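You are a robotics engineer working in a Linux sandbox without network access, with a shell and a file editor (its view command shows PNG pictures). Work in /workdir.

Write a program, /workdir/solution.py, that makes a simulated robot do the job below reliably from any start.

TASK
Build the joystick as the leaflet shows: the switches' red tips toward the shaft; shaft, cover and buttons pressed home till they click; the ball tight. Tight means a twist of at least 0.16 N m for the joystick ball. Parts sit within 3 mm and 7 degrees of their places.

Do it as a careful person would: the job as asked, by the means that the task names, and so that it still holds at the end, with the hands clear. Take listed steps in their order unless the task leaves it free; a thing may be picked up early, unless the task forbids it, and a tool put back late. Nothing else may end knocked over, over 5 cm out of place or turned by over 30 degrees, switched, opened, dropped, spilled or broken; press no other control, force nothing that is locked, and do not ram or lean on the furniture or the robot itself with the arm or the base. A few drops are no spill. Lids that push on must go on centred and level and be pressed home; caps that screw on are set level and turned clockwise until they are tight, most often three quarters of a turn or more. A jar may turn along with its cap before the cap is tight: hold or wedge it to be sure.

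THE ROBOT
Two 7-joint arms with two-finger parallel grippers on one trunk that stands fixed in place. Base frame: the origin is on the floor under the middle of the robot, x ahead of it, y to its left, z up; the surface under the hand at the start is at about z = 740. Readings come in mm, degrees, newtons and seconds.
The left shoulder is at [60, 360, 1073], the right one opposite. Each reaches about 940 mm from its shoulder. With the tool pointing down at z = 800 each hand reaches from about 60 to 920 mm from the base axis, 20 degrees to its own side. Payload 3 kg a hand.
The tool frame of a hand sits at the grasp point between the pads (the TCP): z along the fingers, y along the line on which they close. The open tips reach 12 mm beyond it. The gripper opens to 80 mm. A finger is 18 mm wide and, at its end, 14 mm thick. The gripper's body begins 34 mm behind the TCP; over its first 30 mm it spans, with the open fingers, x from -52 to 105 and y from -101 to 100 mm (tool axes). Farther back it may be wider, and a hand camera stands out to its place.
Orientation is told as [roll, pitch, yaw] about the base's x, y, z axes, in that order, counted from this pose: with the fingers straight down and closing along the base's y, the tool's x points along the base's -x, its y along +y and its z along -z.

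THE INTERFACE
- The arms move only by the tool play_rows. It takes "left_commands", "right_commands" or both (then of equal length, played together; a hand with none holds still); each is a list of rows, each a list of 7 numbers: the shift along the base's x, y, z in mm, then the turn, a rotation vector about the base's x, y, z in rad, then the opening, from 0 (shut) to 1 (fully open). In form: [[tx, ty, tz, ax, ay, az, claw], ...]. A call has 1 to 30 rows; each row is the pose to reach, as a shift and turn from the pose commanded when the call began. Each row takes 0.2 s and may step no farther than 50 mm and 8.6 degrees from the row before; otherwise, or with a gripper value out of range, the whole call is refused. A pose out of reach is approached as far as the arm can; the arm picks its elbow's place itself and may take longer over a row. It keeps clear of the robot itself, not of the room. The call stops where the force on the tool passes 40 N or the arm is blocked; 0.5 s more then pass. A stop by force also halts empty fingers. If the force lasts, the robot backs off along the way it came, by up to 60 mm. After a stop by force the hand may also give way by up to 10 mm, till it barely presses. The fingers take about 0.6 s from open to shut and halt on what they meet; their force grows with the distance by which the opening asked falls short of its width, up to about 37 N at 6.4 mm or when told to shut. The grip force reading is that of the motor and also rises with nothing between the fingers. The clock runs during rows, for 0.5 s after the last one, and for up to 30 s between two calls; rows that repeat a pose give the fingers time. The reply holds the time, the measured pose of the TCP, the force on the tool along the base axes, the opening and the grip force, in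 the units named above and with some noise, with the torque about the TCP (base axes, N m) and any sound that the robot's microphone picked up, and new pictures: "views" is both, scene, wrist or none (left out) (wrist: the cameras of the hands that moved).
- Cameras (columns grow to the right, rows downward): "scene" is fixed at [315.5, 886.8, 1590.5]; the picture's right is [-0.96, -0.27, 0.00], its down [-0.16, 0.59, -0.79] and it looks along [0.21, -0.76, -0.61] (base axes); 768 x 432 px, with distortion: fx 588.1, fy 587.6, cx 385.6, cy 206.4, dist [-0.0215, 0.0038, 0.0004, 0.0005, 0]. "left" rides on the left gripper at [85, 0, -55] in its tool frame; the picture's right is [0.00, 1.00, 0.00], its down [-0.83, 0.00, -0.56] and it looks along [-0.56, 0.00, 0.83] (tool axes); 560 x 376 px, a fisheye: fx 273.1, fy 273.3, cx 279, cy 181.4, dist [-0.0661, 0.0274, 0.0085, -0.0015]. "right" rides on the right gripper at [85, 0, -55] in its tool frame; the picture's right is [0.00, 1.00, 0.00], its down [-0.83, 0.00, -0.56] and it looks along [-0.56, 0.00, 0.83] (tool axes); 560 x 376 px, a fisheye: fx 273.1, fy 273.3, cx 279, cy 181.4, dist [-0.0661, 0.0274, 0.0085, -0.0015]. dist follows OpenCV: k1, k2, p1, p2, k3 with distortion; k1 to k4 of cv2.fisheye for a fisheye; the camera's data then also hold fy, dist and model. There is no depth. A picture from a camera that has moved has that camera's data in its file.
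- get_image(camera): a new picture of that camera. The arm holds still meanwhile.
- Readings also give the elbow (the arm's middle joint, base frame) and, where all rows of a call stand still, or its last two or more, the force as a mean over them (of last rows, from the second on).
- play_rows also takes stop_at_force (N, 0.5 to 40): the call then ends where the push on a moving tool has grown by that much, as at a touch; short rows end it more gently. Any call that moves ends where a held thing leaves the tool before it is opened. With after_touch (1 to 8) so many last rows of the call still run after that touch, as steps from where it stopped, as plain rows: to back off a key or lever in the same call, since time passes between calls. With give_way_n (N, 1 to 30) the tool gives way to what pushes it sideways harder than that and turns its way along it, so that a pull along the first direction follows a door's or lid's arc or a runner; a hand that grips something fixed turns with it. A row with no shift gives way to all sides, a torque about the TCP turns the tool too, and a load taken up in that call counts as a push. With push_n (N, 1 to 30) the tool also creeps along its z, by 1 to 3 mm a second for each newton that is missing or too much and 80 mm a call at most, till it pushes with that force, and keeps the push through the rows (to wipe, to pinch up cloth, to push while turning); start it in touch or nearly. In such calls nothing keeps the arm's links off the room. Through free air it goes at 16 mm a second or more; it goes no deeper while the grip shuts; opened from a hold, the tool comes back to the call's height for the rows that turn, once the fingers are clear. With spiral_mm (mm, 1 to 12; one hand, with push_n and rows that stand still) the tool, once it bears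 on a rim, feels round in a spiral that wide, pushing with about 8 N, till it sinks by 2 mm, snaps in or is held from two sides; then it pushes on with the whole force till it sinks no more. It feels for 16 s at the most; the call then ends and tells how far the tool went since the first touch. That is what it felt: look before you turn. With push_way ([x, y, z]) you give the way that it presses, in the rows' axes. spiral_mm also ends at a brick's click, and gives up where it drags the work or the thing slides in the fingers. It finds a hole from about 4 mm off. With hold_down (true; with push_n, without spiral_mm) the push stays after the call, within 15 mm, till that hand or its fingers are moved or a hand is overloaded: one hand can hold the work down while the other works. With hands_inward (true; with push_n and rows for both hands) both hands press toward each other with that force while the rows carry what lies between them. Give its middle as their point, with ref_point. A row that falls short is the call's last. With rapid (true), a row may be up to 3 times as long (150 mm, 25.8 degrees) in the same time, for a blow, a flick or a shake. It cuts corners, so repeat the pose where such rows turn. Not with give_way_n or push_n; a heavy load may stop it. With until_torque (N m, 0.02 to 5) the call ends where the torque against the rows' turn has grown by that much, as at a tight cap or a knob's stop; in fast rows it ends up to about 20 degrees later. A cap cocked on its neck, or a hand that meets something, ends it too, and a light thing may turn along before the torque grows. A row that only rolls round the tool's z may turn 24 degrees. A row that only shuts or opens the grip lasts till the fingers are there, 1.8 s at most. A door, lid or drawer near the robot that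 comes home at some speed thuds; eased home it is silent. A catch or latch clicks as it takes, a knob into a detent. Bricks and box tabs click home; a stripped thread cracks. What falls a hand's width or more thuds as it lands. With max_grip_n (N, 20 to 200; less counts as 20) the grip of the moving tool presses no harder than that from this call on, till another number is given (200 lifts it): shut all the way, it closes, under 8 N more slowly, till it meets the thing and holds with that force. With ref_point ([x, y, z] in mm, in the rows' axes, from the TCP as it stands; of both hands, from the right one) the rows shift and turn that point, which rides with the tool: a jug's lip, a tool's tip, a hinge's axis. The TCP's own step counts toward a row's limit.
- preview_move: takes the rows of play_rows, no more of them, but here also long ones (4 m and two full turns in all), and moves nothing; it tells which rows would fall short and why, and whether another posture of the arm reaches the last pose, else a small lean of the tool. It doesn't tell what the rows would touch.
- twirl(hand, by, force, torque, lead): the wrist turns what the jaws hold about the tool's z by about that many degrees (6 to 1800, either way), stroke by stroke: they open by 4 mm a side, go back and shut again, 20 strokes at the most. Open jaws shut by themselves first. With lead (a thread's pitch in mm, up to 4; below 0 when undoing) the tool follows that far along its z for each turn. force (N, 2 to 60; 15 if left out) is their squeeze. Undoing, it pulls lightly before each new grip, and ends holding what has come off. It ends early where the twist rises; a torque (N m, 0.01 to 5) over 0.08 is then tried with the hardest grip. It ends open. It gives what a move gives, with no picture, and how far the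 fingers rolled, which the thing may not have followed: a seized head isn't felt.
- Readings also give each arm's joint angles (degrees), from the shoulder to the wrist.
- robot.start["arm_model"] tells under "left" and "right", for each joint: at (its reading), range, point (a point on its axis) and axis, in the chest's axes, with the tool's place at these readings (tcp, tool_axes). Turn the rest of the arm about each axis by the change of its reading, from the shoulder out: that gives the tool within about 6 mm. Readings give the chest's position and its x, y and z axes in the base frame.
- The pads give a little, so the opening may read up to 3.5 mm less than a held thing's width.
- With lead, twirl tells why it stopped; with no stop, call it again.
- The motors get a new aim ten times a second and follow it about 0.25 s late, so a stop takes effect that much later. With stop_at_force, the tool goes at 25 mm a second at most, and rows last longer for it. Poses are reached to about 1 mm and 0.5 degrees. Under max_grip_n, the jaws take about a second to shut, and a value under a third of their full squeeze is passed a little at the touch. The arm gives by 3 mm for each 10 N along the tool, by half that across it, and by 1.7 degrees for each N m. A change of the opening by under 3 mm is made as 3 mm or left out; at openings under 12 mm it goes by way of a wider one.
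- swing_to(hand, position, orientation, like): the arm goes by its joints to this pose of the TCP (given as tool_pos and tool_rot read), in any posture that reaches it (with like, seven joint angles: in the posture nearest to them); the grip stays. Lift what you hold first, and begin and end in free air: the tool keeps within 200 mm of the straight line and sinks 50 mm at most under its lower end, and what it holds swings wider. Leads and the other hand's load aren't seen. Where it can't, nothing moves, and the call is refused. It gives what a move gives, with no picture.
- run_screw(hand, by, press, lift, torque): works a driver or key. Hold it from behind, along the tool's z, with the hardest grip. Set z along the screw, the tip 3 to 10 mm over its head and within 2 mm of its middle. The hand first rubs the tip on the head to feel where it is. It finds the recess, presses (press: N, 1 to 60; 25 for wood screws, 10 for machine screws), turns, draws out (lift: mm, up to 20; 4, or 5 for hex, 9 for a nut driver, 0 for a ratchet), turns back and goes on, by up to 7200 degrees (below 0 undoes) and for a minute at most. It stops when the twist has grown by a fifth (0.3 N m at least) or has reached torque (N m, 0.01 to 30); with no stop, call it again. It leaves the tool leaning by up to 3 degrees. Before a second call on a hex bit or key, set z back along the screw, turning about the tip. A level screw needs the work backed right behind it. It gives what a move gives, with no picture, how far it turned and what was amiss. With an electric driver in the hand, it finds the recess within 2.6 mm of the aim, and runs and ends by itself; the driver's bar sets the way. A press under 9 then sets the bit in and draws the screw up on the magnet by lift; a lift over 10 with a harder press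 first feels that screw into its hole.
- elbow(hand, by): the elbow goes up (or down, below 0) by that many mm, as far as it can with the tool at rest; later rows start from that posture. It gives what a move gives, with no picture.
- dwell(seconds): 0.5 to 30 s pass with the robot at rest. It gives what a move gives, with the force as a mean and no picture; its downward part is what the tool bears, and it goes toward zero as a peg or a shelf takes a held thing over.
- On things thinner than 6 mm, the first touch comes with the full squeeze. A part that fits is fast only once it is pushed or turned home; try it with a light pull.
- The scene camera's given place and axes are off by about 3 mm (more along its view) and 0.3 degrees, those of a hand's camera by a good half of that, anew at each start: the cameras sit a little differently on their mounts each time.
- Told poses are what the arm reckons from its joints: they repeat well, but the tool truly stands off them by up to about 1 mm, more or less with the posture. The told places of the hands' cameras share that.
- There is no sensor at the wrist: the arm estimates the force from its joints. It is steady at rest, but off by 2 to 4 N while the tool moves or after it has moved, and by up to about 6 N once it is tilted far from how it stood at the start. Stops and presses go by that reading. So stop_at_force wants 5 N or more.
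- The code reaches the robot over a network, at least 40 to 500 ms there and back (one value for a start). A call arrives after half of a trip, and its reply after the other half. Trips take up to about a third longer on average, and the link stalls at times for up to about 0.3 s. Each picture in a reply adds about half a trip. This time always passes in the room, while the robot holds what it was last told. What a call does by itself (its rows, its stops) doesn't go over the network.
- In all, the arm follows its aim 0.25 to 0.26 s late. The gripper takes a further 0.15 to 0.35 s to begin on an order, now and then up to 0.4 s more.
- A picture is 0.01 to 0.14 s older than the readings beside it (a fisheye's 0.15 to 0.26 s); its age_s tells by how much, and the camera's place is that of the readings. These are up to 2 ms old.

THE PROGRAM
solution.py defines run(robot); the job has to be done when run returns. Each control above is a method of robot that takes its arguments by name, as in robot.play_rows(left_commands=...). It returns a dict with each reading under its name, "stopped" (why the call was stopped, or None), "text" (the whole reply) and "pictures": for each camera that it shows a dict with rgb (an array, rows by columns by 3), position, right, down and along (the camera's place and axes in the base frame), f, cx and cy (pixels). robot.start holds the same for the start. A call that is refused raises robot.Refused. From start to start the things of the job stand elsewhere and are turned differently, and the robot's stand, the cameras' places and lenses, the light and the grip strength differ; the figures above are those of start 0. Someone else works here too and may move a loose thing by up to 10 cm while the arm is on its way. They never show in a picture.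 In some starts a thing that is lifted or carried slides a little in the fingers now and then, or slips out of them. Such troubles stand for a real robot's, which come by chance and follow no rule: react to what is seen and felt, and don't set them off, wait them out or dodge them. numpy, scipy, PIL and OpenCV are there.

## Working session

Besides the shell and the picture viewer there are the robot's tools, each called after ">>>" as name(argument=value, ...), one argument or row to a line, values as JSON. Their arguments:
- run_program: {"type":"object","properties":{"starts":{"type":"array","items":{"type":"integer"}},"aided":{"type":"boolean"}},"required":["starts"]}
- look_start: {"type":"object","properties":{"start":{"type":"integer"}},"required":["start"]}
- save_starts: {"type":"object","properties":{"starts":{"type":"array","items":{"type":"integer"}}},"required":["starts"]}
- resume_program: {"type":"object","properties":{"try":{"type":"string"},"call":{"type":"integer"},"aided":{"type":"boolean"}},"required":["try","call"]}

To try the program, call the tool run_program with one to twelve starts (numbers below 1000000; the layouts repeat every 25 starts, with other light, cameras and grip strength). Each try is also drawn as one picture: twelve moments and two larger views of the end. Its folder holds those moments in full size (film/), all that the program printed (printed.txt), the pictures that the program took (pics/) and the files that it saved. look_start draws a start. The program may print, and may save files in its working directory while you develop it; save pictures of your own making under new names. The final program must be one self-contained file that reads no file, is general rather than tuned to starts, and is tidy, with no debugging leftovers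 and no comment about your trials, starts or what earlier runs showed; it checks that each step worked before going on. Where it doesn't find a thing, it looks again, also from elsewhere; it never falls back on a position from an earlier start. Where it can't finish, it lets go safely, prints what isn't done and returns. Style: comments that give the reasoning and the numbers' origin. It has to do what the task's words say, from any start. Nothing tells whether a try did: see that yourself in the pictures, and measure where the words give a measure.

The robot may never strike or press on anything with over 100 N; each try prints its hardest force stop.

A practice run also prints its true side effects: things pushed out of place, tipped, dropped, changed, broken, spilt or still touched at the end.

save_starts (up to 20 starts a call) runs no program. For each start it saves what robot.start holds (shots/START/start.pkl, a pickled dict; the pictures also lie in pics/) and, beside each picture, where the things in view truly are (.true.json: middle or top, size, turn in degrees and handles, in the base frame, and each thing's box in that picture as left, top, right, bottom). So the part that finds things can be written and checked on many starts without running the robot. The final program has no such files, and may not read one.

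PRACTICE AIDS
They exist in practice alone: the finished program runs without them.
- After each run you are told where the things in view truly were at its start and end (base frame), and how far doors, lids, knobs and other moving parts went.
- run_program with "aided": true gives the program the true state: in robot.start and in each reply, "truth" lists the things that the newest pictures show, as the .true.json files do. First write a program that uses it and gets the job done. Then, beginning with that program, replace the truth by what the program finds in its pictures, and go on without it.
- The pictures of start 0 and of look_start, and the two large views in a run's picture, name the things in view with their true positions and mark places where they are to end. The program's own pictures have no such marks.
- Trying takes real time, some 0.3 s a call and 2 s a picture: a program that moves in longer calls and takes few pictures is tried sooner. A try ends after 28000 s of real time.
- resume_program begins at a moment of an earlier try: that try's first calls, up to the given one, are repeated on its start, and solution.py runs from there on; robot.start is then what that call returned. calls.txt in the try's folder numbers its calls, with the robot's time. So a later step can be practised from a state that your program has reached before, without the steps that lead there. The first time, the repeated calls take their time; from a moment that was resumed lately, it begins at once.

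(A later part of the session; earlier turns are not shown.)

```bash
cd /workdir; ls; wc -l src/*.py; cat dev/build.sh; cat dev/tail.py
```

```text
dev
gal
lay.py
m.png
m2.png
pics
runs
shots
solution.py
src
src_023
src_027
src_032
src_033pre
start0
   152 src/a_geometry.py
   213 src/b_parts.py
   237 src/c_vision.py
   101 src/d_finding.py
   164 src/d_strays.py
   196 src/e_arm.py
   140 src/f_bench.py
   345 src/g_planning.py
   621 src/h_job.py
  2169 total
#!/bin/bash
cd /workdir; cat src/[a-y]_*.py > dev/main.py; cat dev/main.py dev/tail.py > solution.py


# ---- debugging tail
import builtins, pickle, time, traceback
_f = open('log.txt', 'w'); _views = []; _state = {'clock': 0}
def print(*a):
    builtins.print(*a, file=_f, flush=True)
def _s(a):
    if isinstance(a, Thing): return f'{a.kind.name}({a.pose.p[0]:.1f},{a.pose.p[1]:.1f},{a.pose.p[2]:.1f} y{a.pose.yaw:.1f} t{a.pose.tilt:.1f} s{a.score:.2f})'
    if isinstance(a, np.ndarray): return str(a.round(2).tolist())
    if isinstance(a, (float, np.floating)): return f'{a:.2f}'
    return str(a)
def trace(tag, *a):
    if len(a) >= 2 and isinstance(a[0], Thing) and isinstance(a[1], Thing):
        ax = a[2] if len(a) > 2 else np.eye(3)
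        d = a[1].pose.step_to(a[0].pose); d[:3] = a[0].middle - a[1].middle
        print(f' {_state["clock"]:.0f} v{len(_views)-1} {tag}', _s(a[0]), 'd', _s(d[:3] @ ax), _s(np.degrees(d[3:] @ ax).round(1)))
        if _views: _views[-1][-1].append((tag, a[0].kind.name, a[0].pose.R, a[0].pose.p, a[0].score))
    else: print(f' {_state["clock"]:.0f} v{len(_views)-1} {tag}', *map(_s, a))
class _Spy:
    def __init__(s, robot): s.r = robot; s.n = 0; s.start = robot.start; s.Refused = robot.Refused
    def __getattr__(s, name):
        def call(**k):
            r = getattr(s.r, name)(**k); s.n += 1
            _state['clock'] = r.get('clock', _state['clock'])
            extra = [l for l in r['text'].split('\n') if l.startswith(('heard', 'fingers', 'strokes'))]
            if name == 'dwell': pass
            elif name != 'get_image':
                side = k.get('hand') or ('left' if 'left_commands' in k else 'right')
                builtins.print(s.n, name, side[0], r.get('clock'), r.get(side + '_tool_pos'), r.get(side + '_tool_rot'), r.get(side + '_width'), r.get(side + '_contact_force'), r.get(side + '_moment'), 'E', r.get(side + '_elbow'), r.get(side + '_joint angles'), {a: b for a, b in k.items() if 'commands' not in a and a != 'views'}, r['stopped'], extra, file=_c, flush=True)
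                if extra or (r['stopped'] and 'changed by as much' not in r['stopped']): print(f'   #{s.n}', name, (r['stopped'] or '')[:150], *extra)
            elif r.get('truth'): _state['truth'] = r['truth']
            return r
        return call
_c = open('calls.log', 'w')
_look = Arm.look
def _look2(self):
    self.settle()
    picture = self.robot.get_image(camera=self.side)['pictures'][self.side]
    _views.append((self.robot.n, picture, (self.mount.R, self.mount.p), (self.tool.R, self.tool.p), self.width, _state.get('truth'), []))
    return View(picture, self.mount, self.tool, self.width, self.held)
Arm.look = _look2
_install = Job.persist
def _install2(self, name, step, *args):
    if not args: return _install(self, name, step)
    seat = args[0]
    print(f'== {seat.name} #{self.robot.n} t={_state["clock"]:.0f}')
    b = self.bench
    _state.setdefault('saves', {})[self.robot.n] = dict(seat=seat.name, table=b.table, corner=b.corner, wall=b.wall, clutter=b.clutter[::2, ::2].astype(np.float16), mat=b.mat[::2, ::2], things=[(t.kind.name, t.pose.R, t.pose.p, t.seated) for t in b.things], mount=(self.right.mount.R, self.right.mount.p))
    _install(self, name, step, seat)
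Job.persist = _install2
_run = run
def run(robot):
    t0 = time.time()
    try: _run(_Spy(robot))
    except Exception: print(traceback.format_exc())
    print(f'clock {_state["clock"]:.0f} real {time.time() - t0:.0f} cpu {time.process_time():.0f}')
    pickle.dump((_views, _state.get('saves')), open('views.pkl', 'wb'))
    builtins.print(''.join(open('log.txt').readlines()[-2:]))
```

```bash
cd /workdir; cat src/h_job.py
```

```text
# --------------------------------------------------------------------------------- the job

TABLE_GUESS = 740  # from the data sheet; the true height is felt with the finger tips
TIGHT = 0.16  # N m, as the task asks
BALL_TORQUE = 0.3  # where screwing stops: on the move, the wrist's reading is off by 0.1 or so

# Camera places over the base's middle, and the hand's lean there.
SURVEY = ([((-120, y, 310), 20) for y in (240, 90, -80, -230)]
          + [((-20, y, 280), 2) for y in (-150, 0, 150)])

# The right hand shows the underside of a part to the left camera, which looks at it level.
SHOW, SHOWING = Pose(facing(-90, 70), (520, -60, 1050)), (21, 0, -3, 135, 87, 64, 49)
VIEWPOINTS = [Pose(facing(-90, -56), (520, 30, 1060)), Pose(facing(-60, -56), (470, 25, 1060))]


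class Job:
    def __init__(self, robot):
        self.robot = robot
        self.left, self.right = Arm(robot, 'left'), Arm(robot, 'right')
        self.bench = None
        self.overview = []  # the pictures of the last survey
        self.ball_fell = False
        self.rng = np.random.default_rng(0)  # a second look is taken from a little elsewhere
        self.done = []

    # ---- getting about

    def travel(self, arm, goal):
        other = self.left if arm is self.right else self.right
        if apart(other.aim.p, other.parking.p) > 20:
            for pose in route(self.bench, other, other.parking):
                other.move(pose)
        for pose in route(self.bench, arm, goal):
            arm.move(pose)

    def tuck_elbow(self):
        self.travel(self.right, REST)
        self.right.swing(REST, TUCKED)

    def look_from(self, camera, lean):
        """A picture from high above the table."""
        arm, R = self.right, facing(0, lean)
        arm.move(arm.within_reach(Pose(R, camera - R @ CAMERA)))
        return arm.look()

    def look_round(self, point, height=65):
        """Pictures of a place from four sides."""
        arm, views = self.right, []
        self.tuck_elbow()
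        arm.set_opening(WIDE)
        for yaw in (170, 80, -10, -100):
            R = facing(bearing(point - arm.shoulder) + yaw)
            self.travel(arm, vantage(self.bench, arm, Pose(R, point + Z * height)))
            views.append(arm.look())
        return views

    def look_down(self, arm, tool, height):
        """A picture of the place that `tool` is over, from `height` above that pose. The hand
        steps aside so that the camera looks down steeply: then a fault in height matters little."""
        toward_camera = unit(tool.R[:, 0] * (1, 1, 0))
        aside = toward_camera * np.clip(40 - (tool.R @ CAMERA) @ toward_camera, -45, 0)
        self.travel(arm, vantage(self.bench, arm, tool + aside + Z * height))
        return arm.look()

    # ---- finding

    def find_base(self):
        for camera in ((480, -180, 1120), (520, 50, 1120), (620, -250, 1100), (420, -330, 1120)):
            found = notice(self.look_from(np.array(camera), 12), [BASE], TABLE_GUESS)
            if found:
                return max(found, key=lambda thing: thing.score)
        raise Trouble('the base is not to be seen')

    def set_up(self):
        """Finds the base, the camera's true place on the hand, the parts and the table's height."""
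        arm = self.right
        self.left.move(self.left.parking)
        arm.move(REST)
        arm.swing(REST, TUCKED)
        arm.set_opening(WIDE)
        base = self.find_base()
        views, heading = [], bearing(base.pose.p - arm.shoulder)
        for yaw in (-100, -10, 80, 170):
            R = facing(heading + yaw)
            pose = arm.within_reach(Pose(R, base.pose.p + Z * 115 + R @ (-45, 0, 0)))
            if not views:
                arm.move(pose + Z * 60)
            arm.move(pose)
            views.append(arm.look())
        arm.mount, pose = calibrate(views, base.pose)
        self.bench = bench = Bench(Thing(BASE, pose, seated=True))
        for attempt in range(3):
            self.survey(elsewhere=attempt > 0)
            if not any(map(bench.missing, LOOSE_KINDS)):
                break
        rise = self.feel_board() - BOARD_Z - bench.table
        bench.table += rise
        for thing in bench.things:
            thing.pose += Z * rise
        arm.mount, bench.base.pose = calibrate(views, bench.base.pose)
        self.travel(arm, arm.aim + Z * 90)
        arm.set_opening(WIDE)
        self.track_base([arm.look()])

    def feel_board(self):
        """The height of the base's board, by touching its bare end."""
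        arm, obstacles = self.right, Obstacles(self.bench)
        spot = self.bench.base.pose @ (62, 0, BOARD_Z + 12)
        tools = [Pose(facing(yaw), spot) for yaw in EVERY_15]
        tool = max((tool for tool in tools if arm.reaches(tool)),
                   key=lambda tool: obstacles.hand_room(tool + Z * 6, 0) + comfort(arm, tool))
        arm.set_opening(0)
        self.travel(arm, tool + Z * 25)
        if not arm.lower(tool + Z * -20, force=6, step=1.6):
            raise Trouble('the base is not where it was seen')
        return arm.tool.p[2] - 12

    def survey(self, elsewhere):
        """Looks over the whole table, and finds the joystick and all loose parts anew."""
        bench, arm, anchor = self.bench, self.right, self.bench.anchor
        arm.move(arm.aim.at_height(max(arm.aim.p[2], bench.table + 200)))
        arm.set_opening(WIDE)
        middle = (*bench.base.middle[:2], bench.table) + self.rng.uniform(-25, 25, 3) * elsewhere
        self.overview = views = [self.look_from(middle + place, lean) for place, lean in SURVEY]
        if refit(views, anchor, reaches=(2, 1.5)).score < SURE:
            for found in identify(views, [anchor.kind], anchor.pose.p[2])[:1]:
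                bench.move_base(found.pose @ anchor.pose.inverse @ bench.base.pose)
        bench.things = bench.built
        kinds = [kind for kind in LOOSE_KINDS if bench.missing(kind)]
        bench.things = choose(identify(views, kinds, bench.table), bench.things)
        bench.map_clutter(views)

    def find_again(self, views, thing, reaches=(7, 5, 3, 2, 1.5)):
        """Fits a part close up, where it was last seen."""
        seen = refit(views, thing, 0.5, reaches, self.bench.near(thing, 150))
        trace('again', seen, thing)
        if seen.score < (SURE if self.bench.stands(thing) else LIKELY):
            raise Trouble(f'the {thing.kind.name} is no longer where it was', thing)
        thing.pose = seen.pose

    # ---- taking

    def pick(self, grasp):
        arm, thing, grip, bench = grasp.arm, grasp.thing, grasp.grip, self.bench
        bench.failed.append(grasp.tool)  # till the part is in the fingers
        views = [self.look_down(arm, grasp.tool, 75)]
        arm.set_opening(grip.opening)
        self.find_again(views, thing)
        self.travel(arm, grasp.tool.at_height(thing.top + 37))
        views.append(arm.look())
        self.find_again(views, thing, (4, 3, 2, 1.5))
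        tool = grasp.tool
        for block in bench.loose(BLOCK) if bench.on_block(thing) else ():
            # The shaft's square foot is out of sight, but its hole is square with the block.
            self.find_again(views, block)
            thing.pose = upright(*thing.pose.p, block.pose.yaw)
        arm.move(tool.at_height(arm.aim.p[2]))
        if arm.lower(tool, step=4) and arm.tool.p[2] > tool.p[2] + 2:
            raise Trouble(f'the fingers met something on their way to the {thing.kind.name}', thing)
        if thing.kind is WASHER and not bench.on_block(thing):
            arm.lower(tool + Z * -8, force=5, step=1)
        arm.set_opening(0)
        if abs(arm.width - grip.width) > 3:
            arm.set_opening(grip.opening)
            raise Trouble(f'the fingers did not close squarely on the {thing.kind.name}', thing)
        held = arm.tool.inverse @ thing.pose
        # Closing, the fingers draw the part to their middle and square its flats with themselves.
        if thing.kind.symmetry:
            held.R = grasp.hand.inverse.R
        held.p[1] = grasp.hand.inverse.p[1]
        arm.held = Thing(thing.kind, held)
        bench.failed.pop()
        bench.things.remove(thing)

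    def let_go(self, arm, opening):
        """Opens the fingers and rises clear of the part, which is returned."""
        thing, arm.held = arm.load, None
        arm.set_opening(opening)
        self.bench.things.append(thing)
        arm.move(arm.aim + Z * max(thing.top + 25 - arm.aim.p[2], 15))
        return thing

    def put_down(self, arm, pose):
        """Sets the held part on the mat, and returns it."""
        tool, opening = pose @ arm.held.pose.inverse, arm.width + 9
        self.travel(arm, tool + Z * 10)
        spare = (tool @ hand_skin(round(opening), 8))[:, 2].min() - self.bench.table
        arm.lower(tool + Z * -np.clip(spare - 0.7, 0, 4), force=6, step=2)
        thing = self.let_go(arm, opening)
        if pose.tilt < PINCHES.get(thing.kind, (0, 3))[1]:
            thing.pose = upright(*thing.pose.p[:2], rest_heights(thing.kind, self.bench.table)[0],
                                 thing.pose.yaw)
        return thing

    def put_back(self, arm):
        """Puts the held part on a free place, as it is tilted in the upright hand."""
        held, grip = arm.held, Grip(0, round(arm.width), 0)
        R = facing(0) @ held.pose.R if held.kind is BALL else np.eye(3)
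        place = free_place(self.bench, arm, arm.load, held.pose, grip, self.right, R)
        if not place:
            raise Trouble(f'there is no room to put the {held.kind.name} down')
        return self.put_down(arm, place)

    def free_hand(self, arm):
        """Raises the hand clear of the parts, and puts down what it holds."""
        arm.move(arm.within_reach(arm.aim + Z * max(0, TABLE_GUESS + 150 - arm.aim.p[2])))
        if arm.held:
            self.put_back(arm)
            self.free_hand(arm)

    def ways_to_take(self, thing, without=()):
        """All grasps of a part, if the things in `without` were gone: by its usual grip first."""
        obstacles = Obstacles(self.bench, [thing, *without])
        for grip in (GRIPS[thing.kind], *SPARE_GRIPS.get(thing.kind, [])):
            for arm in (self.right, self.left):
                ways = grasps(obstacles, arm, thing, grip)
                yield from islice((grasp for grasp in ways if grasp.confirmed()), 3)

    def fetch(self, thing):
        """Moves a part to where the right hand can take it properly, and sets it upright or nearer
        to that. Returns the part as it should then lie, or None if there is no way."""
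        if thing.fallen:
            plans = (plan for arm in (self.right, self.left)
                     for plan in righting_plans(self.bench, arm, thing)[:12]
                     if arm.confirms(plan[0].tool))
        else:
            plans = ((grasp, np.eye(3), None) for grasp in self.ways_to_take(thing))
        for grasp, R, retakes in plans:
            place = free_place(self.bench, grasp.arm, thing, grasp.hand.inverse, grasp.grip,
                               self.right, R, retakes)
            if place:
                trace('fetch', grasp.arm.side, thing, grasp.lean, grasp.grip.width, place.p, place.tilt)
                self.pick(grasp)
                thing = self.put_down(grasp.arm, place)
                self.tuck_elbow()
                return thing
        return None

    def drag(self, thing):
        """Slides a part along with the finger tips on its top. Returns it, or None if it can't."""
        for arm in (self.right, self.left):
            if plan := drag_plan(self.bench, arm, thing):
                (tool, shift), before = plan, thing.pose
                self.find_again([self.look_down(arm, tool, 75)], thing)
                tool += thing.pose.p - before.p
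                arm.set_opening(0)
                self.travel(arm, arm.within_reach(tool + Z * 20))
                arm.move(tool + Z * 6)
                arm.lower(tool + Z * -6, force=5, step=1.5)
                arm.push(arm.path(arm.aim, arm.aim + shift, 3), 5)
                arm.move(arm.aim + Z * 30)
                thing.pose += shift
                trace('drag', arm.side, thing, shift)
                self.tuck_elbow()
                return thing
        return None

    def make_room(self, thing):
        """Moves a neighbour that keeps the fingers from a part. Returns whether it could."""
        def can_take(*without):
            if thing.fallen:
                obstacles = Obstacles(self.bench, [thing, *without])
                return any(pinch_grasps(obstacles, self.right, thing))
            return any(self.ways_to_take(thing, without))

        if can_take():
            return False
        # The block would shed what stands on it, and the shaft hardly stands anywhere else.
        return any(can_take(other) and self.fetch(other) for other in self.bench.near(thing, 200)
                   if not other.seated and other.kind not in (BLOCK, SHAFT))

    def gather(self):
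        """Small parts far behind the base can be reached only with the hand leaning over it, so
        they are brought nearer while the base is still flat. The tall ones go first."""
        for kind in (BALL, BUTTON, BUSH, SLEEVE, SWITCH):
            for thing in self.bench.loose(kind):
                tool = Pose(facing(0), thing.pose.p + Z * GRIPS[kind].height)
                if max(arm.spare_reach(tool) for arm in (self.left, self.right)) < 5:
                    self.fetch(thing)

    def choose_grasp(self, seat):
        """How the right hand is to take a part for the seat. It is fetched first if need be."""
        for _ in range(4):
            things = self.bench.loose(seat.kind)
            if not things:
                raise Trouble(f'no loose {seat.kind.name} is to be seen')
            options = [direct_grasp(self.bench, self.right, thing, seat) for thing in things]
            if any(options):
                return max(filter(None, options), key=lambda grasp: grasp.merit)
            if not any(map(self.fetch, things)) and not any(map(self.make_room, things)):
                dragged = next(filter(None, map(self.drag, things)), None)
                if not dragged:
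                    break
                self.set_right(self.examine_again(dragged))
        raise Trouble(f'there is no way to get at the {seat.kind.name}')

    # ---- parts that have fallen

    def examine(self, kind, place):
        """Looks from all sides at a place where a part may lie. Returns the part, or None."""
        bench = self.bench
        views = self.look_round(place, {COVER: 110, SHAFT: 80}.get(kind, 65))
        others = [t for t in bench.things if t is not bench.base and apart(t.middle, place) < 120]
        for place in stray_places(views, bench, kind, place, 36, 1.5)[:2]:
            thing = recognise(views, kind, place, others)
            trace('examined', thing)
            if thing.score > SURE:
                break
        else:
            return None
        if kind is BALL:
            middle = ball_middle(thing.pose)
            thing.pose = ball_pose(middle, ball_axis(views, middle))
        elif kind in RINGS and thing.pose.tilt > 90:
            thing.pose = thing.pose.turned(thing.pose.R[:, 0], 180, thing.middle)
        if thing.pose.tilt < 6:
            rest = min(rest_heights(kind, bench.table), key=lambda z: abs(z - thing.pose.p[2]))
            z = rest if abs(rest - thing.pose.p[2]) < 3.5 else thing.pose.p[2]
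            foot = thing.middle - turn(Z, thing.pose.yaw) @ kind.middle
            thing.pose = upright(*foot[:2], z, thing.pose.yaw)
        bench.things.append(thing)
        return thing

    def examine_again(self, expected):
        """Finds out how a part has come to rest that was turned over or dragged."""
        self.bench.things.remove(expected)
        thing = self.examine(expected.kind, expected.pose @ expected.kind.spot[0])
        if not thing:
            raise Trouble(f'the {expected.kind.name} is not where it was put', expected, np.inf)
        if thing.kind is BALL and thing.pose.tilt < 1:  # its hole is out of sight
            thing.pose = ball_pose(ball_middle(thing.pose), expected.pose.R[:, 2])
        return thing

    def show_underside(self):
        """Pictures that the left camera takes of the underside of what the right hand holds."""
        left, right, views = self.left, self.right, []
        self.tuck_elbow()
        if not right.swing(SHOW, SHOWING):
            raise Trouble('the right hand can not be turned to the left camera')
        left.set_opening(WIDE)
        for pose in VIEWPOINTS:
            left.move(pose)
            views.append(left.look())
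        left.move(left.parking)
        right.swing(REST, TUCKED)
        return views

    def check_ball(self, ball):
        """Picks up a ball that seems to stand, to look for its hole. Returns it as it then lies."""
        arm = self.right
        grasp = next((grasp for grasp in self.ways_to_take(ball) if grasp.arm is arm), None)
        if not grasp:
            return self.fetch(ball) or ball
        self.pick(grasp)
        views = self.show_underside()
        shown = SHOW @ arm.held.pose
        middle = ball_middle(fit(views, BALL, shown, (4, 4, 4), (0, 0, 0)).pose)
        # A hole that shows neither from above nor from below is on the side away from the camera.
        axis = ball_axis(views, middle, SHOW.R @ -X)
        arm.held.pose = SHOW.inverse @ ball_pose(ball_middle(shown), axis)
        ball = self.put_back(arm)
        self.ball_fell = not self.bench.stands(ball)
        return ball

    def set_right(self, thing):
        """Stands a part on the mat again, in as many steps as that takes."""
        for _ in range(10):
            if not self.bench.stands(thing):
                moved = self.fetch(thing) or self.drag(thing)
                if moved:
                    thing = self.examine_again(moved)
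                elif not self.make_room(thing):
                    break
            elif thing.kind is BALL and self.ball_fell:
                thing = self.check_ball(thing)
            else:
                return
        raise Trouble(f'the {thing.kind.name} can not be set upright', thing)

    def find_strays(self, trouble):
        """Finds the parts that the survey has missed or that the trouble has left in doubt."""
        bench, suspect, known = self.bench, trouble.suspect, self.bench.things
        self.survey(elsewhere=True)
        near, doubtful = suspect.middle if suspect else bench.base.middle, []
        if suspect and suspect.kind in STRAYS:
            doubtful = [thing for thing in bench.loose(suspect.kind)
                        if apart(thing.middle, near) < trouble.radius and not bench.on_block(thing)
                        and not any(other is not suspect and other.kind is thing.kind
                                    and apart(other.middle, thing.middle) < 5 for other in known)]
            bench.things = [thing for thing in bench.things if thing not in doubtful]
        for kind in STRAYS:
            if bench.missing(kind):
                for place in stray_places(self.overview, bench, kind, near, 400, 4)[:3]:
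                    if bench.missing(kind):
                        self.examine(kind, place)
        bench.things += doubtful[:bench.missing(suspect.kind)] if doubtful else []
        bench.map_clutter(self.overview)

    def recover(self, trouble):
        """Frees the hands, finds out where everything is now, and stands up what has fallen."""
        bench = self.bench
        if trouble.suspect and trouble.suspect.kind is BALL and trouble.radius == np.inf:
            self.ball_fell = True
        self.free_hand(self.left)
        self.free_hand(self.right)
        self.tuck_elbow()
        self.find_strays(trouble)
        # A ring or a switch may have fallen right into its place.
        due = next(seat.kind for seat in SEATS if seat not in self.done)
        for seat, thing in product(SEATS, bench.loose(due)):
            step = thing.pose.step_to(bench.base.pose @ seat.pose)
            if (seat.kind is due and (due in RINGS or due is SWITCH) and seat not in self.done
                    and np.linalg.norm(step[:3]) < 2.5 and thing.pose.tilt < 1
                    and (due in RINGS or abs(step[5]) < np.radians(5))):
                thing.pose, thing.seated = bench.base.pose @ seat.pose, True
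                self.done.append(seat)
        for thing in [thing for kind in STRAYS for thing in bench.loose(kind)]:
            if thing in bench.things:
                self.set_right(thing)

    # ---- seating

    def track_base(self, views):
        """Fits the base again, or the cover once that is on: a touch may have shifted it."""
        bench, anchor = self.bench, self.bench.anchor
        others = [thing for thing in bench.built if thing not in (anchor, bench.base)]
        seen = refit(views, anchor, 0.3, (6, 4, 3, 2, 1.5), others)
        trace('base', seen, anchor)
        if seen.score < LIKELY:
            raise Trouble('the base is no longer where it was')
        bench.move_base(seen.pose @ anchor.pose.inverse @ bench.base.pose)

    def feel_in(self, seat, home):
        """Lowers the part into its seat, where the hand is at `home`. Returns whether it's in."""
        arm, aim, inside = self.right, home, seat.inside

        def touch(pose, rise):
            if rise:
                arm.move(Pose(pose.R, arm.aim.p).at_height(arm.tool.p[2] + rise))
            arm.move(pose.at_height(arm.aim.p[2]))
            arm.lower(pose + Z * -3, step=2)
            trace('gap', arm.tool.p - home.p)
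            return arm.tool.p[2] - home.p[2]

        for attempt in range(4):
            if touch(aim, 6 * bool(attempt)) < inside:
                return True
            # The hand lands up to 1 mm off its aim, which is more than the play of the fits.
            aim = aim + -0.7 * (arm.tool.p - home.p) * (1, 1, 0)
            if attempt == 0 and seat.ledge:
                # A part that has slid down in the fingers stops high even in its seat. A touch
                # that is surely on the ledge tells how far it has slid.
                inside += max(touch(home + 3 * home.R[:, 1], seat.ledge + 2.5) - seat.ledge, 0)
        if seat.kind is SHAFT:
            return self.turn_in(home, home.p[2] + inside)
        arm.push([arm.aim] * 3, 10, spiral_mm=2.5)
        arm.aim = arm.tool
        arm.lower(arm.aim.at_height(home.p[2] - 3), step=2)
        trace('gap', arm.tool.p - home.p)
        return arm.tool.p[2] < home.p[2] + inside

    def turn_in(self, home, level):
        """Unless the shaft comes from the block, its square foot may stand any way round. Turned
        under a light push, it sinks in within a quarter turn. Returns whether it did."""
        arm = self.right
        way = -Z if arm.wrist_roll(home) > 0 else Z
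        for angle in range(3, 97, 3):
            pose = home.turned(way, angle, self.bench.base.pose.p)
            arm.push([pose.at_height(arm.aim.p[2])] * 2, 6)
            trace('gap', arm.tool.p - home.p)
            if arm.tool.p[2] < level:
                return True
        return False

    def click_home(self, seat, clicks):
        """Presses till a click is heard. The fits give at about 25 N; a call stops at 40."""
        arm = self.right
        for force in (28, 37, 37):
            arm.press(force)
            if arm.clicks > clicks:
                return
            # A part that is wedged askew straightens itself when the fingers let go of it.
            arm.set_opening(release_opening(GRIPS[seat.kind]))
            arm.set_opening(0)
        raise Trouble(f'the {seat.name} does not click')

    def screw_on(self):
        """Turns the ball till it is tight. The thread takes just under six turns."""
        arm, caught = self.right, False
        for squeeze in (20, 20, 20, 40, 40, 40):
            arm.note(self.robot.twirl(hand=arm.side, by=720, force=squeeze, torque=BALL_TORQUE,
                                      lead=1.0))
            arm.aim, arm.opening, stopped = arm.tool, arm.width, arm.reply['stopped']
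            arm.set_opening(0)  # this also tells if the ball has fallen off
            if stopped:
                caught = True
                if self.twist_held() >= TIGHT:
                    return
        if caught:  # lifting the ball would lift the joystick
            self.let_go(arm, release_opening(GRIPS[BALL]))
            raise Stuck('the ball does not get tight')
        self.ball_fell = True  # its hole may not be where it was taken to be
        raise Trouble('the ball does not take the thread')

    def twist_held(self):
        """Twists the ball a little at a time, as far as the pads hold or up to BALL_TORQUE.
        Pushing down keeps the base from turning along. The twist is how much the reading, which
        is steady at rest, falls when the fingers open."""
        arm = self.right

        def reading():
            arm.settle()
            return arm.reply['right_moment'][2]

        arm.push([arm.aim] * 3, 10)
        slack = reading()
        for _ in range(6):
            arm.push([arm.aim.turned(-Z, 2, arm.aim.p)] * 2, 10)
            if (twisted := reading()) > slack + BALL_TORQUE:
                break
        arm.set_opening(release_opening(GRIPS[BALL]))
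        trace('note', 'twist %.2f %.2f' % (twisted - reading(), twisted - slack))
        return twisted - reading()

    def is_in_place(self, thing, views):
        """Whether the views show the part in its seat, to within the 3 mm that the task allows."""
        self.track_base(views)
        others = [other for other in self.bench.built if other is not thing]
        seen = refit(views, thing, others=others)
        trace('seated', seen, thing)
        return seen.score > LIKELY and apart(seen.pose.p, thing.pose.p) < 2.5

    def insert(self, seat):
        """Takes a part, puts it into its seat, makes it fast, and checks it."""
        arm, bench = self.right, self.bench
        if seat in self.done:
            return
        self.tuck_elbow()
        grasp = self.choose_grasp(seat)

        def tool(height):
            held = arm.held.pose if arm.held else grasp.hand.inverse
            return bench.base.pose @ seat.pose @ upright(z=height, yaw=grasp.turn) @ held.inverse

        # Seen from the posture in which the part will go in, the arm's own faults cancel out.
        views = [self.look_down(arm, tool(0), 60)]
        self.track_base(views)
        self.pick(grasp)
        clicks = arm.clicks
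        for _ in range(3):
            self.travel(arm, tool(seat.entry + 10))
            views.append(arm.look())
            self.track_base(views)
            if self.feel_in(seat, tool(0)):
                break
            arm.move(arm.aim.at_height(tool(seat.entry + 10).p[2]))
            views = [self.look_down(arm, tool(seat.entry), 35)]
            self.track_base(views)
        else:
            raise Trouble(f'the {seat.name} does not go in')
        if seat.clicks:
            self.click_home(seat, clicks)
            trace('pressed', arm.tool.p - tool(0).p, arm.clicks - clicks)
        if seat.kind is BALL:
            self.screw_on()
        home = Pose(arm.aim.R, tool(0).p)
        thing = self.let_go(arm, release_opening(GRIPS[seat.kind]))
        thing.pose, thing.seated = bench.base.pose @ seat.pose, True
        self.done.append(seat)
        # The click or the twist vouches for the parts that are fast. The others only lie there.
        if not (seat.clicks or seat.kind is BALL
                or self.is_in_place(thing, [self.look_down(arm, home, 70)])
                or self.is_in_place(thing, self.look_round(thing.middle))):
            self.done.remove(seat)
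            thing.seated = False
            raise Trouble(f'the {seat.name} is not in its place', thing)

    # ---- the whole

    def persist(self, name, step, *arguments):
        """Does a step, and after any trouble sorts things out and tries it anew."""
        last = None
        for _ in range(10):
            try:
                if last and self.bench:
                    self.recover(last)
                return step(*arguments)
            except Trouble as trouble:
                print(f'{name}: {trouble}')
                last = trouble
        raise Stuck(str(last))

    def build(self):
        self.persist('survey', self.set_up)
        self.persist('far parts', self.gather)
        for seat in SEATS:
            self.persist(seat.name, self.insert, seat)

    def stand_down(self):
        """Leaves nothing in the fingers, and both hands clear of the work."""
        for arm in (self.left, self.right):
            try:
                self.free_hand(arm)
            except Trouble:
                if arm.held:  # there is no free place for the part: it is set down where it is
                    arm.lower(arm.aim.at_height(self.bench.table))
                    self.let_go(arm, WIDE)


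def run(robot):
    job = Job(robot)
    try:
        job.build()
        print('The joystick is built.')
    except Stuck as reason:
        print(f'Stopped, as {reason}. Not done:',
              ', '.join(seat.name for seat in SEATS if seat not in job.done))
    finally:
        job.stand_down()
```

```bash
cd /workdir; cat src/a_geometry.py src/b_parts.py
```

```text
"""Builds the joystick kit in the order of its leaflet.

The right hand does the assembly; the left one only fetches what the right cannot reach.
Every part is found in the hand cameras by fitting its edges, is measured again once it is
in the fingers, and is checked in its seat. Lengths are in mm, angles in degrees.
"""
from collections import namedtuple
from dataclasses import dataclass, field, replace
from functools import lru_cache
from itertools import islice, product

import cv2
import numpy as np
from scipy import ndimage
from scipy.spatial.transform import Rotation

# ------------------------------------------------------------------------------ geometry

X, Y, Z = np.eye(3)


def unit(v):
    return v / (np.linalg.norm(v, axis=-1, keepdims=True) + 1e-12)


def lattice(*ranges):
    return np.array(list(product(*ranges)))


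def wrap(angle, period=360):
    return (angle + period / 2) % period - period / 2


def turn(axis, angle):
    return Rotation.from_rotvec(np.radians(angle) * np.asarray(axis, float)).as_matrix()


def bearing(v):
    return np.degrees(np.arctan2(v[1], v[0]))


def apart(a, b):
    """Distance of two points, seen from above."""
    return np.hypot(a[0] - b[0], a[1] - b[1])


class Pose:
    """A rotation R and a position p. `a @ b` chains poses, `a @ points` maps points."""

    def __init__(self, R=np.eye(3), p=(0, 0, 0)):
        self.R, self.p = R, np.array(p, float)

    def __matmul__(self, other):
        if isinstance(other, Pose):
            return Pose(self.R @ other.R, self.R @ other.p + self.p)
        return np.asarray(other, float) @ self.R.T + self.p

    def __add__(self, shift):
        return Pose(self.R, self.p + shift)

    @property
    def inverse(self):
        return Pose(self.R.T, -self.p @ self.R)

    @property
    def yaw(self):
        return bearing(self.R[:, 0])

    @property
    def tilt(self):
        return np.degrees(np.arccos(np.clip(self.R[2, 2], -1, 1)))

    def at_height(self, z):
        return Pose(self.R, (*self.p[:2], z))

    def stepped(self, step, about):
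        """This pose shifted by step[:3] and turned by the rotation vector step[3:]."""
        Q = Rotation.from_rotvec(step[3:]).as_matrix()
        return Pose(Q @ self.R, Q @ (self.p - about) + about + step[:3])

    def turned(self, axis, angle, about):
        return self.stepped(np.r_[0, 0, 0, np.radians(angle) * axis], about)

    def step_to(self, other):
        return np.r_[other.p - self.p, Rotation.from_matrix(other.R @ self.R.T).as_rotvec()]


def upright(x=0, y=0, z=0, yaw=0):
    return Pose(turn(Z, yaw), (x, y, z))


@dataclass
class Solid:
    """A box or a cylinder along z: half its size in x and y, and its span in z."""
    half: tuple
    span: tuple
    at: tuple = (0, 0)
    round: bool = False

    def hides(self, start, eye, grow=0.0):
        """Which of the lines of sight from `start` to `eye` pass through the solid."""
        o = start - (*self.at, sum(self.span) / 2)
        d = unit(eye - start) + 1e-9
        half = np.array([*self.half, (self.span[1] - self.span[0]) / 2]) + grow
        near, far = -o / d - half / abs(d), -o / d + half / abs(d)
        if self.round:
            a = d[:, 0] ** 2 + d[:, 1] ** 2
            middle = -(o[:, 0] * d[:, 0] + o[:, 1] * d[:, 1]) / a
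            chord = middle ** 2 - (o[:, 0] ** 2 + o[:, 1] ** 2 - half[0] ** 2) / a
            chord = np.sign(chord) * np.sqrt(abs(chord))
            near[:, 0], far[:, 0] = middle - chord, middle + chord
        return far.min(1) > np.maximum(near.max(1), 0) + 0.5

    def holds(self, points):
        """Which of the points lie in the solid's box."""
        return (np.all(abs(points[:, :2] - self.at) < self.half, 1)
                & (points[:, 2] > self.span[0]) & (points[:, 2] < self.span[1]))

    def skin(self, pitch):
        """Points on the surface, about `pitch` apart."""
        def spread(lo, hi):
            return np.linspace(lo, hi, int(np.ceil((hi - lo) / pitch)) + 1)
        x, y, z = np.meshgrid(spread(-self.half[0], self.half[0]),
                              spread(-self.half[1], self.half[1]), spread(*self.span))
        outer = np.ones(x.shape, bool)
        outer[1:-1, 1:-1, 1:-1] = False
        x, y, z = x[outer], y[outer], z[outer]
        if self.round:
            squeeze = np.maximum(abs(x), abs(y)) / (np.hypot(x, y) + 1e-9)
            x, y = x * squeeze, y * squeeze
        return np.c_[x + self.at[0], y + self.at[1], z]


def box(half_x, half_y, z0, z1, x=0, y=0):
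    return Solid((half_x, half_y), (z0, z1), (x, y))


def drum(r, z0, z1, x=0, y=0):
    return Solid((r, r), (z0, z1), (x, y), True)


def hand_solids(opening):
    """The gripper in its tool frame, from the data sheet and from the other hand's camera:
    six solids for the fingers, then the body, the drive behind it, the camera and the wrist."""
    fingers = [box(half_x, depth / 2, z0, z1, y=side * (opening + depth) / 2)
               for side in (-1, 1)
               for half_x, depth, z0, z1 in ((9.5, 14, -6, 12), (11, 21, -16, -6),
                                             (11, 27, -35, -16))]
    return fingers + [box(23, 103, -60, -34), box(32, 103, -130, -60),
                      box(14, 20, -82, -44, x=-41), box(22, 16, -85, -42, x=92),
                      drum(50, -260, -130)]


# --------------------------------------------------------------------------- the kit's parts
# Sizes were measured on the kit with the hand cameras. A part's frame has its origin in the
# middle of its underside, and z up as it sits in the finished joystick.

# Colour mixes (R, G, B) that are high on a part and low on the mat and on the wooden top.
ANY = (0, 0, 0)  # no colour of its own: any change counts as an edge
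WHITE, GREEN, DARK = (1, 0, 0), (0, 1, 0), (-0.6, -0.6, 0)
RED, YELLOW, BLUE = (0.8, -1, 0), (0.4, 0.4, -1.2), (-0.5, -0.7, 0.7)

# Ranges of log(R/G), log(B/G) and log(G), each less that of the mat in the same picture, so that
# neither the light nor a camera's colour cast counts.
COLOURS = {
    'mat': ((-0.13, 0.13), (-0.12, 0.13), (-9, 9)),
    'wood': ((0.13, 0.6), (-0.3, -0.03), (-9, 9)),
    'board': ((-9, -0.22), (-9, 0), (-9, 9)),
    'grey': ((0.12, 0.4), (0.04, 0.3), (-1.3, 9)),
    'steel': ((0.12, 0.4), (0.04, 0.3), (-0.42, 9)),
    'cream': ((0.03, 0.4), (-0.05, 0.3), (-0.6, 9)),
    'black': ((0.1, 0.55), (-0.1, 0.35), (-9, -0.1)),
    'brown': ((0.3, 0.7), (-0.15, 0.35), (-9, 0.12)),
    'sooty': ((0, 0.7), (-0.2, 0.5), (-9, -0.42)),
    'red': ((0.48, 9), (-0.5, 0.4), (-9, 9)),
    'yellow': ((0, 0.7), (-9, -0.24), (-9, 9)),
    'blue': ((-9, 0.3), (0.33, 9), (-9, 9)),
}


def edge_rows(points, along, face_a, face_b, tone, crease):
    """Edge samples: place, direction, the normals of the two faces that meet there, the colour
    inside the outline, and whether the edge also shows where both faces are in view."""
    columns = (points, along, face_a, face_b, tone, [crease])
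    return np.hstack([np.broadcast_to(c, (len(points), np.shape(c)[-1])) for c in columns])


def line(a, b, face_a, face_b, tone=ANY, crease=False, trim=1.5):
    a, b = np.array(a, float), np.array(b, float)
    length = np.linalg.norm(b - a)
    t = np.linspace(trim, length - trim, int(np.clip(length / 2, 3, 16)))
    return edge_rows(a + t[:, None] * unit(b - a), unit(b - a), face_a, face_b, tone, crease)


def frame(half_x, half_y, z, tone=ANY, crease=False, x=0, y=0, face=1, trim=1.5, wall=1):
    """The four edges of a box's top (face 1) or bottom (-1), or of a square hole (wall -1)."""
    middle = np.array([x, y, z])
    return np.vstack([line(middle + s * out * a - along * b, middle + s * out * a + along * b,
                           wall * s * out, face * Z, tone, crease, trim)
                      for out, along, a, b in ((X, Y, half_x, half_y), (Y, X, half_y, half_x))
                      for s in (-1, 1)])


def rim(r, z, tone=ANY, crease=False, x=0, y=0, face=1, wall=1):
    """The edge of a cylinder's top (face 1) or bottom (-1), or of a bore (wall -1)."""
    a = np.linspace(0, 2 * np.pi, int(np.clip(3 * r, 16, 48)), endpoint=False)
    out = np.c_[np.cos(a), np.sin(a), 0 * a]
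    return edge_rows(out * r + (x, y, z), np.cross(Z, out), wall * out, face * Z, tone, crease)


def dots(r, z, x=0, y=0):
    """Points in a circle on a level face, at which its colour is checked."""
    a = np.radians(np.arange(0, 360, 30))
    return np.c_[x + r * np.cos(a), y + r * np.sin(a), np.full(12, z + 0.5)]


def ring_edges(r, bore, height, tone):
    return [edges for z, face in ((height, 1), (0, -1))
            for edges in (rim(r, z, tone, face=face), rim(bore, z, ANY, True, face=face, wall=-1))]


@dataclass(eq=False)
class Kind:
    """What a part looks like and how much room it takes."""
    name: str
    solids: list
    edges: list
    # The patch of one colour by which the part is noticed: its place and radius, the mix of
    # logarithms of R, G and B in which it stands out, and half of how much it usually does.
    spot: tuple
    marks: list  # (colour, points on the part that have it)
    flanks: list = field(default_factory=list)  # (radius, z0, z1, tone) of its round sides
    sphere: tuple = None  # (radius, z of the middle, tone)
    symmetry: float = 0  # it looks the same after this turn about z; 0: after any turn
    count: int = 1

    def __post_init__(self):
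        self.edges = np.vstack(self.edges) if self.edges else np.zeros((0, 16))
        self.skin = np.vstack([solid.skin(3) for solid in self.solids])
        self.middle = (self.skin.min(0) + self.skin.max(0)) / 2
        self.radius = np.linalg.norm(self.skin[:, :2] - self.middle[:2], axis=1).max()

    def outline(self, eye):
        """The edges that show from `eye`, in the part's frame: place, direction, outward
        direction and tone."""
        sight = unit(eye - self.edges[:, :3])
        a, b = self.edges[:, 6:9], self.edges[:, 9:12]
        a_seen, b_seen = (np.sum(n * sight, 1) > 0.05 for n in (a, b))
        crease = a_seen & b_seen
        rows = np.c_[self.edges[:, :6], a + b, self.edges[:, 12:15] * ~crease[:, None]]
        rows = [rows[(a_seen ^ b_seen) | (crease & (self.edges[:, 15] > 0))]]
        level = np.hypot(eye[0], eye[1])
        for r, z0, z1, tone in self.flanks:
            if level > r + 0.3 * abs(eye[2]):
                for side in (-1, 1):
                    out = turn(Z, bearing(eye) + side * np.degrees(np.arccos(r / level))) @ X
                    rows.append([[*(out * r + Z * z), *Z, *out, *tone]
                                 for z in np.linspace(z0 + 1, z1 - 1, int(min(12, (z1 - z0) / 2)))])
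        if self.sphere:
            r, z, tone = self.sphere
            w, sink = unit(eye - Z * z), r / np.linalg.norm(eye - Z * z)
            u = unit(np.cross(w, (0.6, 0.8, 0.01)))
            a = np.linspace(0, 2 * np.pi, 48, endpoint=False)[:, None]
            across = u * np.cos(a) + np.cross(w, u) * np.sin(a)
            out = across * np.sqrt(1 - sink ** 2) + w * sink
            rows.append(np.c_[out * r + Z * z, np.cross(w, across), out, np.tile(tone, (48, 1))])
            rows = np.vstack(rows)
        else:
            rows = np.vstack(rows)
            start = rows[:, :3] + 0.3 * rows[:, 6:9] * (1, 1, 0) + 0.3 * unit(eye - rows[:, :3])
            rows = rows[~np.any([s.hides(start, eye, -0.3) for s in self.solids], 0)]
        return rows[:, :3], rows[:, 3:6], rows[:, 6:9], rows[:, 9:12]


# The base's frame is under its socket, with x toward the buttons' end.
BOARD_Z, BRACKET_Z, SOCKET_Z, SOCKET_OFFSET = 15.0, 18.6, 20.8, 24.5
POCKET_R = 27.15  # from the socket to the middle of a switch's pocket


def bracket_edges():
    """The side walls of the four pockets: white on the green board."""
    rows = []
    for quarter, side, (z, face) in product(range(4), (-1, 1), ((BRACKET_Z, Z), (BOARD_Z, -Z))):
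        Q = turn(Z, 90 * quarter) @ np.diag([1, side, 1])
        for a, b, out in (((18.9, 14.25), (35.4, 14.25), -Y), ((19.5, 16.6), (37.7, 16.6), Y),
                          ((37.7, 10.5), (37.7, 16.6), X)):
            rows.append(line(Q @ (*a, z), Q @ (*b, z), Q @ out, face, WHITE, trim=1))
    return rows


BASE = Kind('base', [box(76, 53, 0, BOARD_Z, x=SOCKET_OFFSET), drum(10.8, BOARD_Z, SOCKET_Z)],
            [*bracket_edges(), rim(10.8, SOCKET_Z, WHITE), rim(10.8, BOARD_Z, WHITE, face=-1),
             frame(5.2, 5.2, SOCKET_Z, WHITE, wall=-1, trim=1),
             frame(69.4, 45.3, BOARD_Z, GREEN, True, x=SOCKET_OFFSET, trim=6)],
            spot=((54, 0, BOARD_Z), 44, (-1, 1, 0), 0.3), marks=[('board', dots(20, BOARD_Z, 65))],
            symmetry=360)
# The red tip is on the switch's +y side.
SWITCH = Kind('switch', [box(14, 7.9, 0, 10.3), box(4, 1.7, 3, 8, y=9.6)],
              [frame(14, 7.9, 10.3, ANY, True), frame(4, 1.7, 8, RED, y=9.6, trim=0.8)],
              spot=((0, 0, 10.3), 9, (0, -1, 1), 0.07),
              marks=[('steel', dots(5, 10.3)), ('red', dots(0.4, 7.7, y=9.8))],
              symmetry=360, count=4)
# From below: square foot, flange, rod, thread. The flange's underside is the origin.
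SHAFT = Kind('shaft', [box(5, 5, -6.5, 0), drum(14, 0, 3.3), drum(4.5, 3.3, 49), drum(3, 49, 58)],
             [rim(14, 3.3, ANY, True)],
             flanks=[(4.5, 16, 48, ANY), (3, 51, 58, ANY)],
             spot=((0, 0, 3.3), 13, (0, -1, 1), 0.08), marks=[('grey', dots(10, 3.3))])
BUSH = Kind('bush', [drum(10.85, 0, 13.5)], ring_edges(10.85, 4.8, 13.5, RED),
            flanks=[(10.85, 0, 13.5, RED)], spot=((0, 0, 11), 11, (1, -1, 0), 0.3),
            marks=[('red', dots(8, 13.5))])
# The cover's frame is under its collar, with x toward the buttons' holes.
COVER_Z, COLLAR_Z, HOLES = 36.3, 47.0, ((66, 21), (66, -21))
COVER = Kind('cover', [box(76.2, 53.2, 0, COVER_Z, x=SOCKET_OFFSET), drum(20.8, COVER_Z, COLLAR_Z)],
             [frame(76.2, 53.2, COVER_Z, ANY, True, x=SOCKET_OFFSET, trim=8),
              rim(20.8, COLLAR_Z, DARK), rim(20.8, COVER_Z, DARK, face=-1),
              rim(8.2, COLLAR_Z, ANY, True, wall=-1),
              *[rim(12, COVER_Z, ANY, True, x, y, wall=-1) for x, y in HOLES]],
             spot=((0, 0, 44), 21, (-0.5, -0.5, 0), 0.3),
             marks=[('cream', dots(36, COVER_Z)), ('cream', dots(20, COVER_Z, 66, 21))],
             symmetry=360)
BUTTON = Kind('button', [drum(11.6, 0, 18.5), drum(14.6, 18.5, 24), drum(11.4, 24, 27.5)],
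              [rim(14.6, 24, YELLOW, True), rim(11.6, 0, YELLOW, face=-1)],
              flanks=[(11.6, 0, 16, YELLOW), (14.6, 18.5, 24, YELLOW)],
              spot=((0, 0, 22), 15, (0, 1, -1), 0.2), marks=[('yellow', dots(8, 27.5))], count=2)
WASHER = Kind('washer', [drum(18.95, 0, 3)], ring_edges(18.95, 5.05, 3, DARK),
              spot=((0, 0, 3), 19, (-0.5, -0.5, 0), 0.3), marks=[('black', dots(13, 3))])
SLEEVE = Kind('sleeve', [drum(7.9, 0, 12.3)], ring_edges(7.9, 5.1, 12.3, BLUE),
              flanks=[(7.9, 0, 12.3, BLUE)], spot=((0, 0, 10), 8, (-1, 0, 1), 0.25),
              marks=[('blue', dots(6.5, 12.3))])
BALL = Kind('ball', [drum(17.3, 10, 21), drum(15, 4, 27), drum(9, 0, 32.7)], [],
            sphere=(17.2, 15.5, BLUE),
            spot=((0, 0, 15.5), 18, (-1, 0, 1), 0.4), marks=[('blue', dots(9, 33))])
# The wooden block holds the shaft in a pedestal at its origin and the washer on a ridge.
BLOCK_Z, RIDGE_X = 11.0, 63.0
BLOCK = Kind('block', [box(22, 22, 0, BLOCK_Z), box(32, 21, 0, 3, x=53),
                       box(9, 20, 3, BLOCK_Z, x=RIDGE_X)],
             [frame(22, 22, BLOCK_Z, ANY, True, trim=5),
              *[line((25, 21 * s, 3), (84, 21 * s, 3), s * Y, Z, ANY, True) for s in (-1, 1)],
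              line((84, -21, 3), (84, 21, 3), X, Z, ANY, True)],
             spot=((RIDGE_X, 0, BLOCK_Z + 3), 19, (-0.5, -0.5, 0), 0.3),
             marks=[('wood', dots(18.5, BLOCK_Z)), ('black', dots(13, BLOCK_Z + 3, RIDGE_X))],
             symmetry=360)


@dataclass(eq=False)
class Thing:
    kind: Kind
    pose: Pose
    score: float = 1.0  # the share of its edges that the pictures bear out
    seated: bool = False

    @property
    def middle(self):
        return self.pose @ self.kind.middle

    @property
    def fallen(self):
        """Up to 35 degrees of tilt, a part can be taken as if it stood. A ball's tilt is no
        matter to the fingers, so the hand may as well stay upright."""
        return self.pose.tilt > {BALL: 3, COVER: 180}.get(self.kind, 35)

    @property
    def top(self):
        return (self.pose @ self.kind.skin)[:, 2].max()
```

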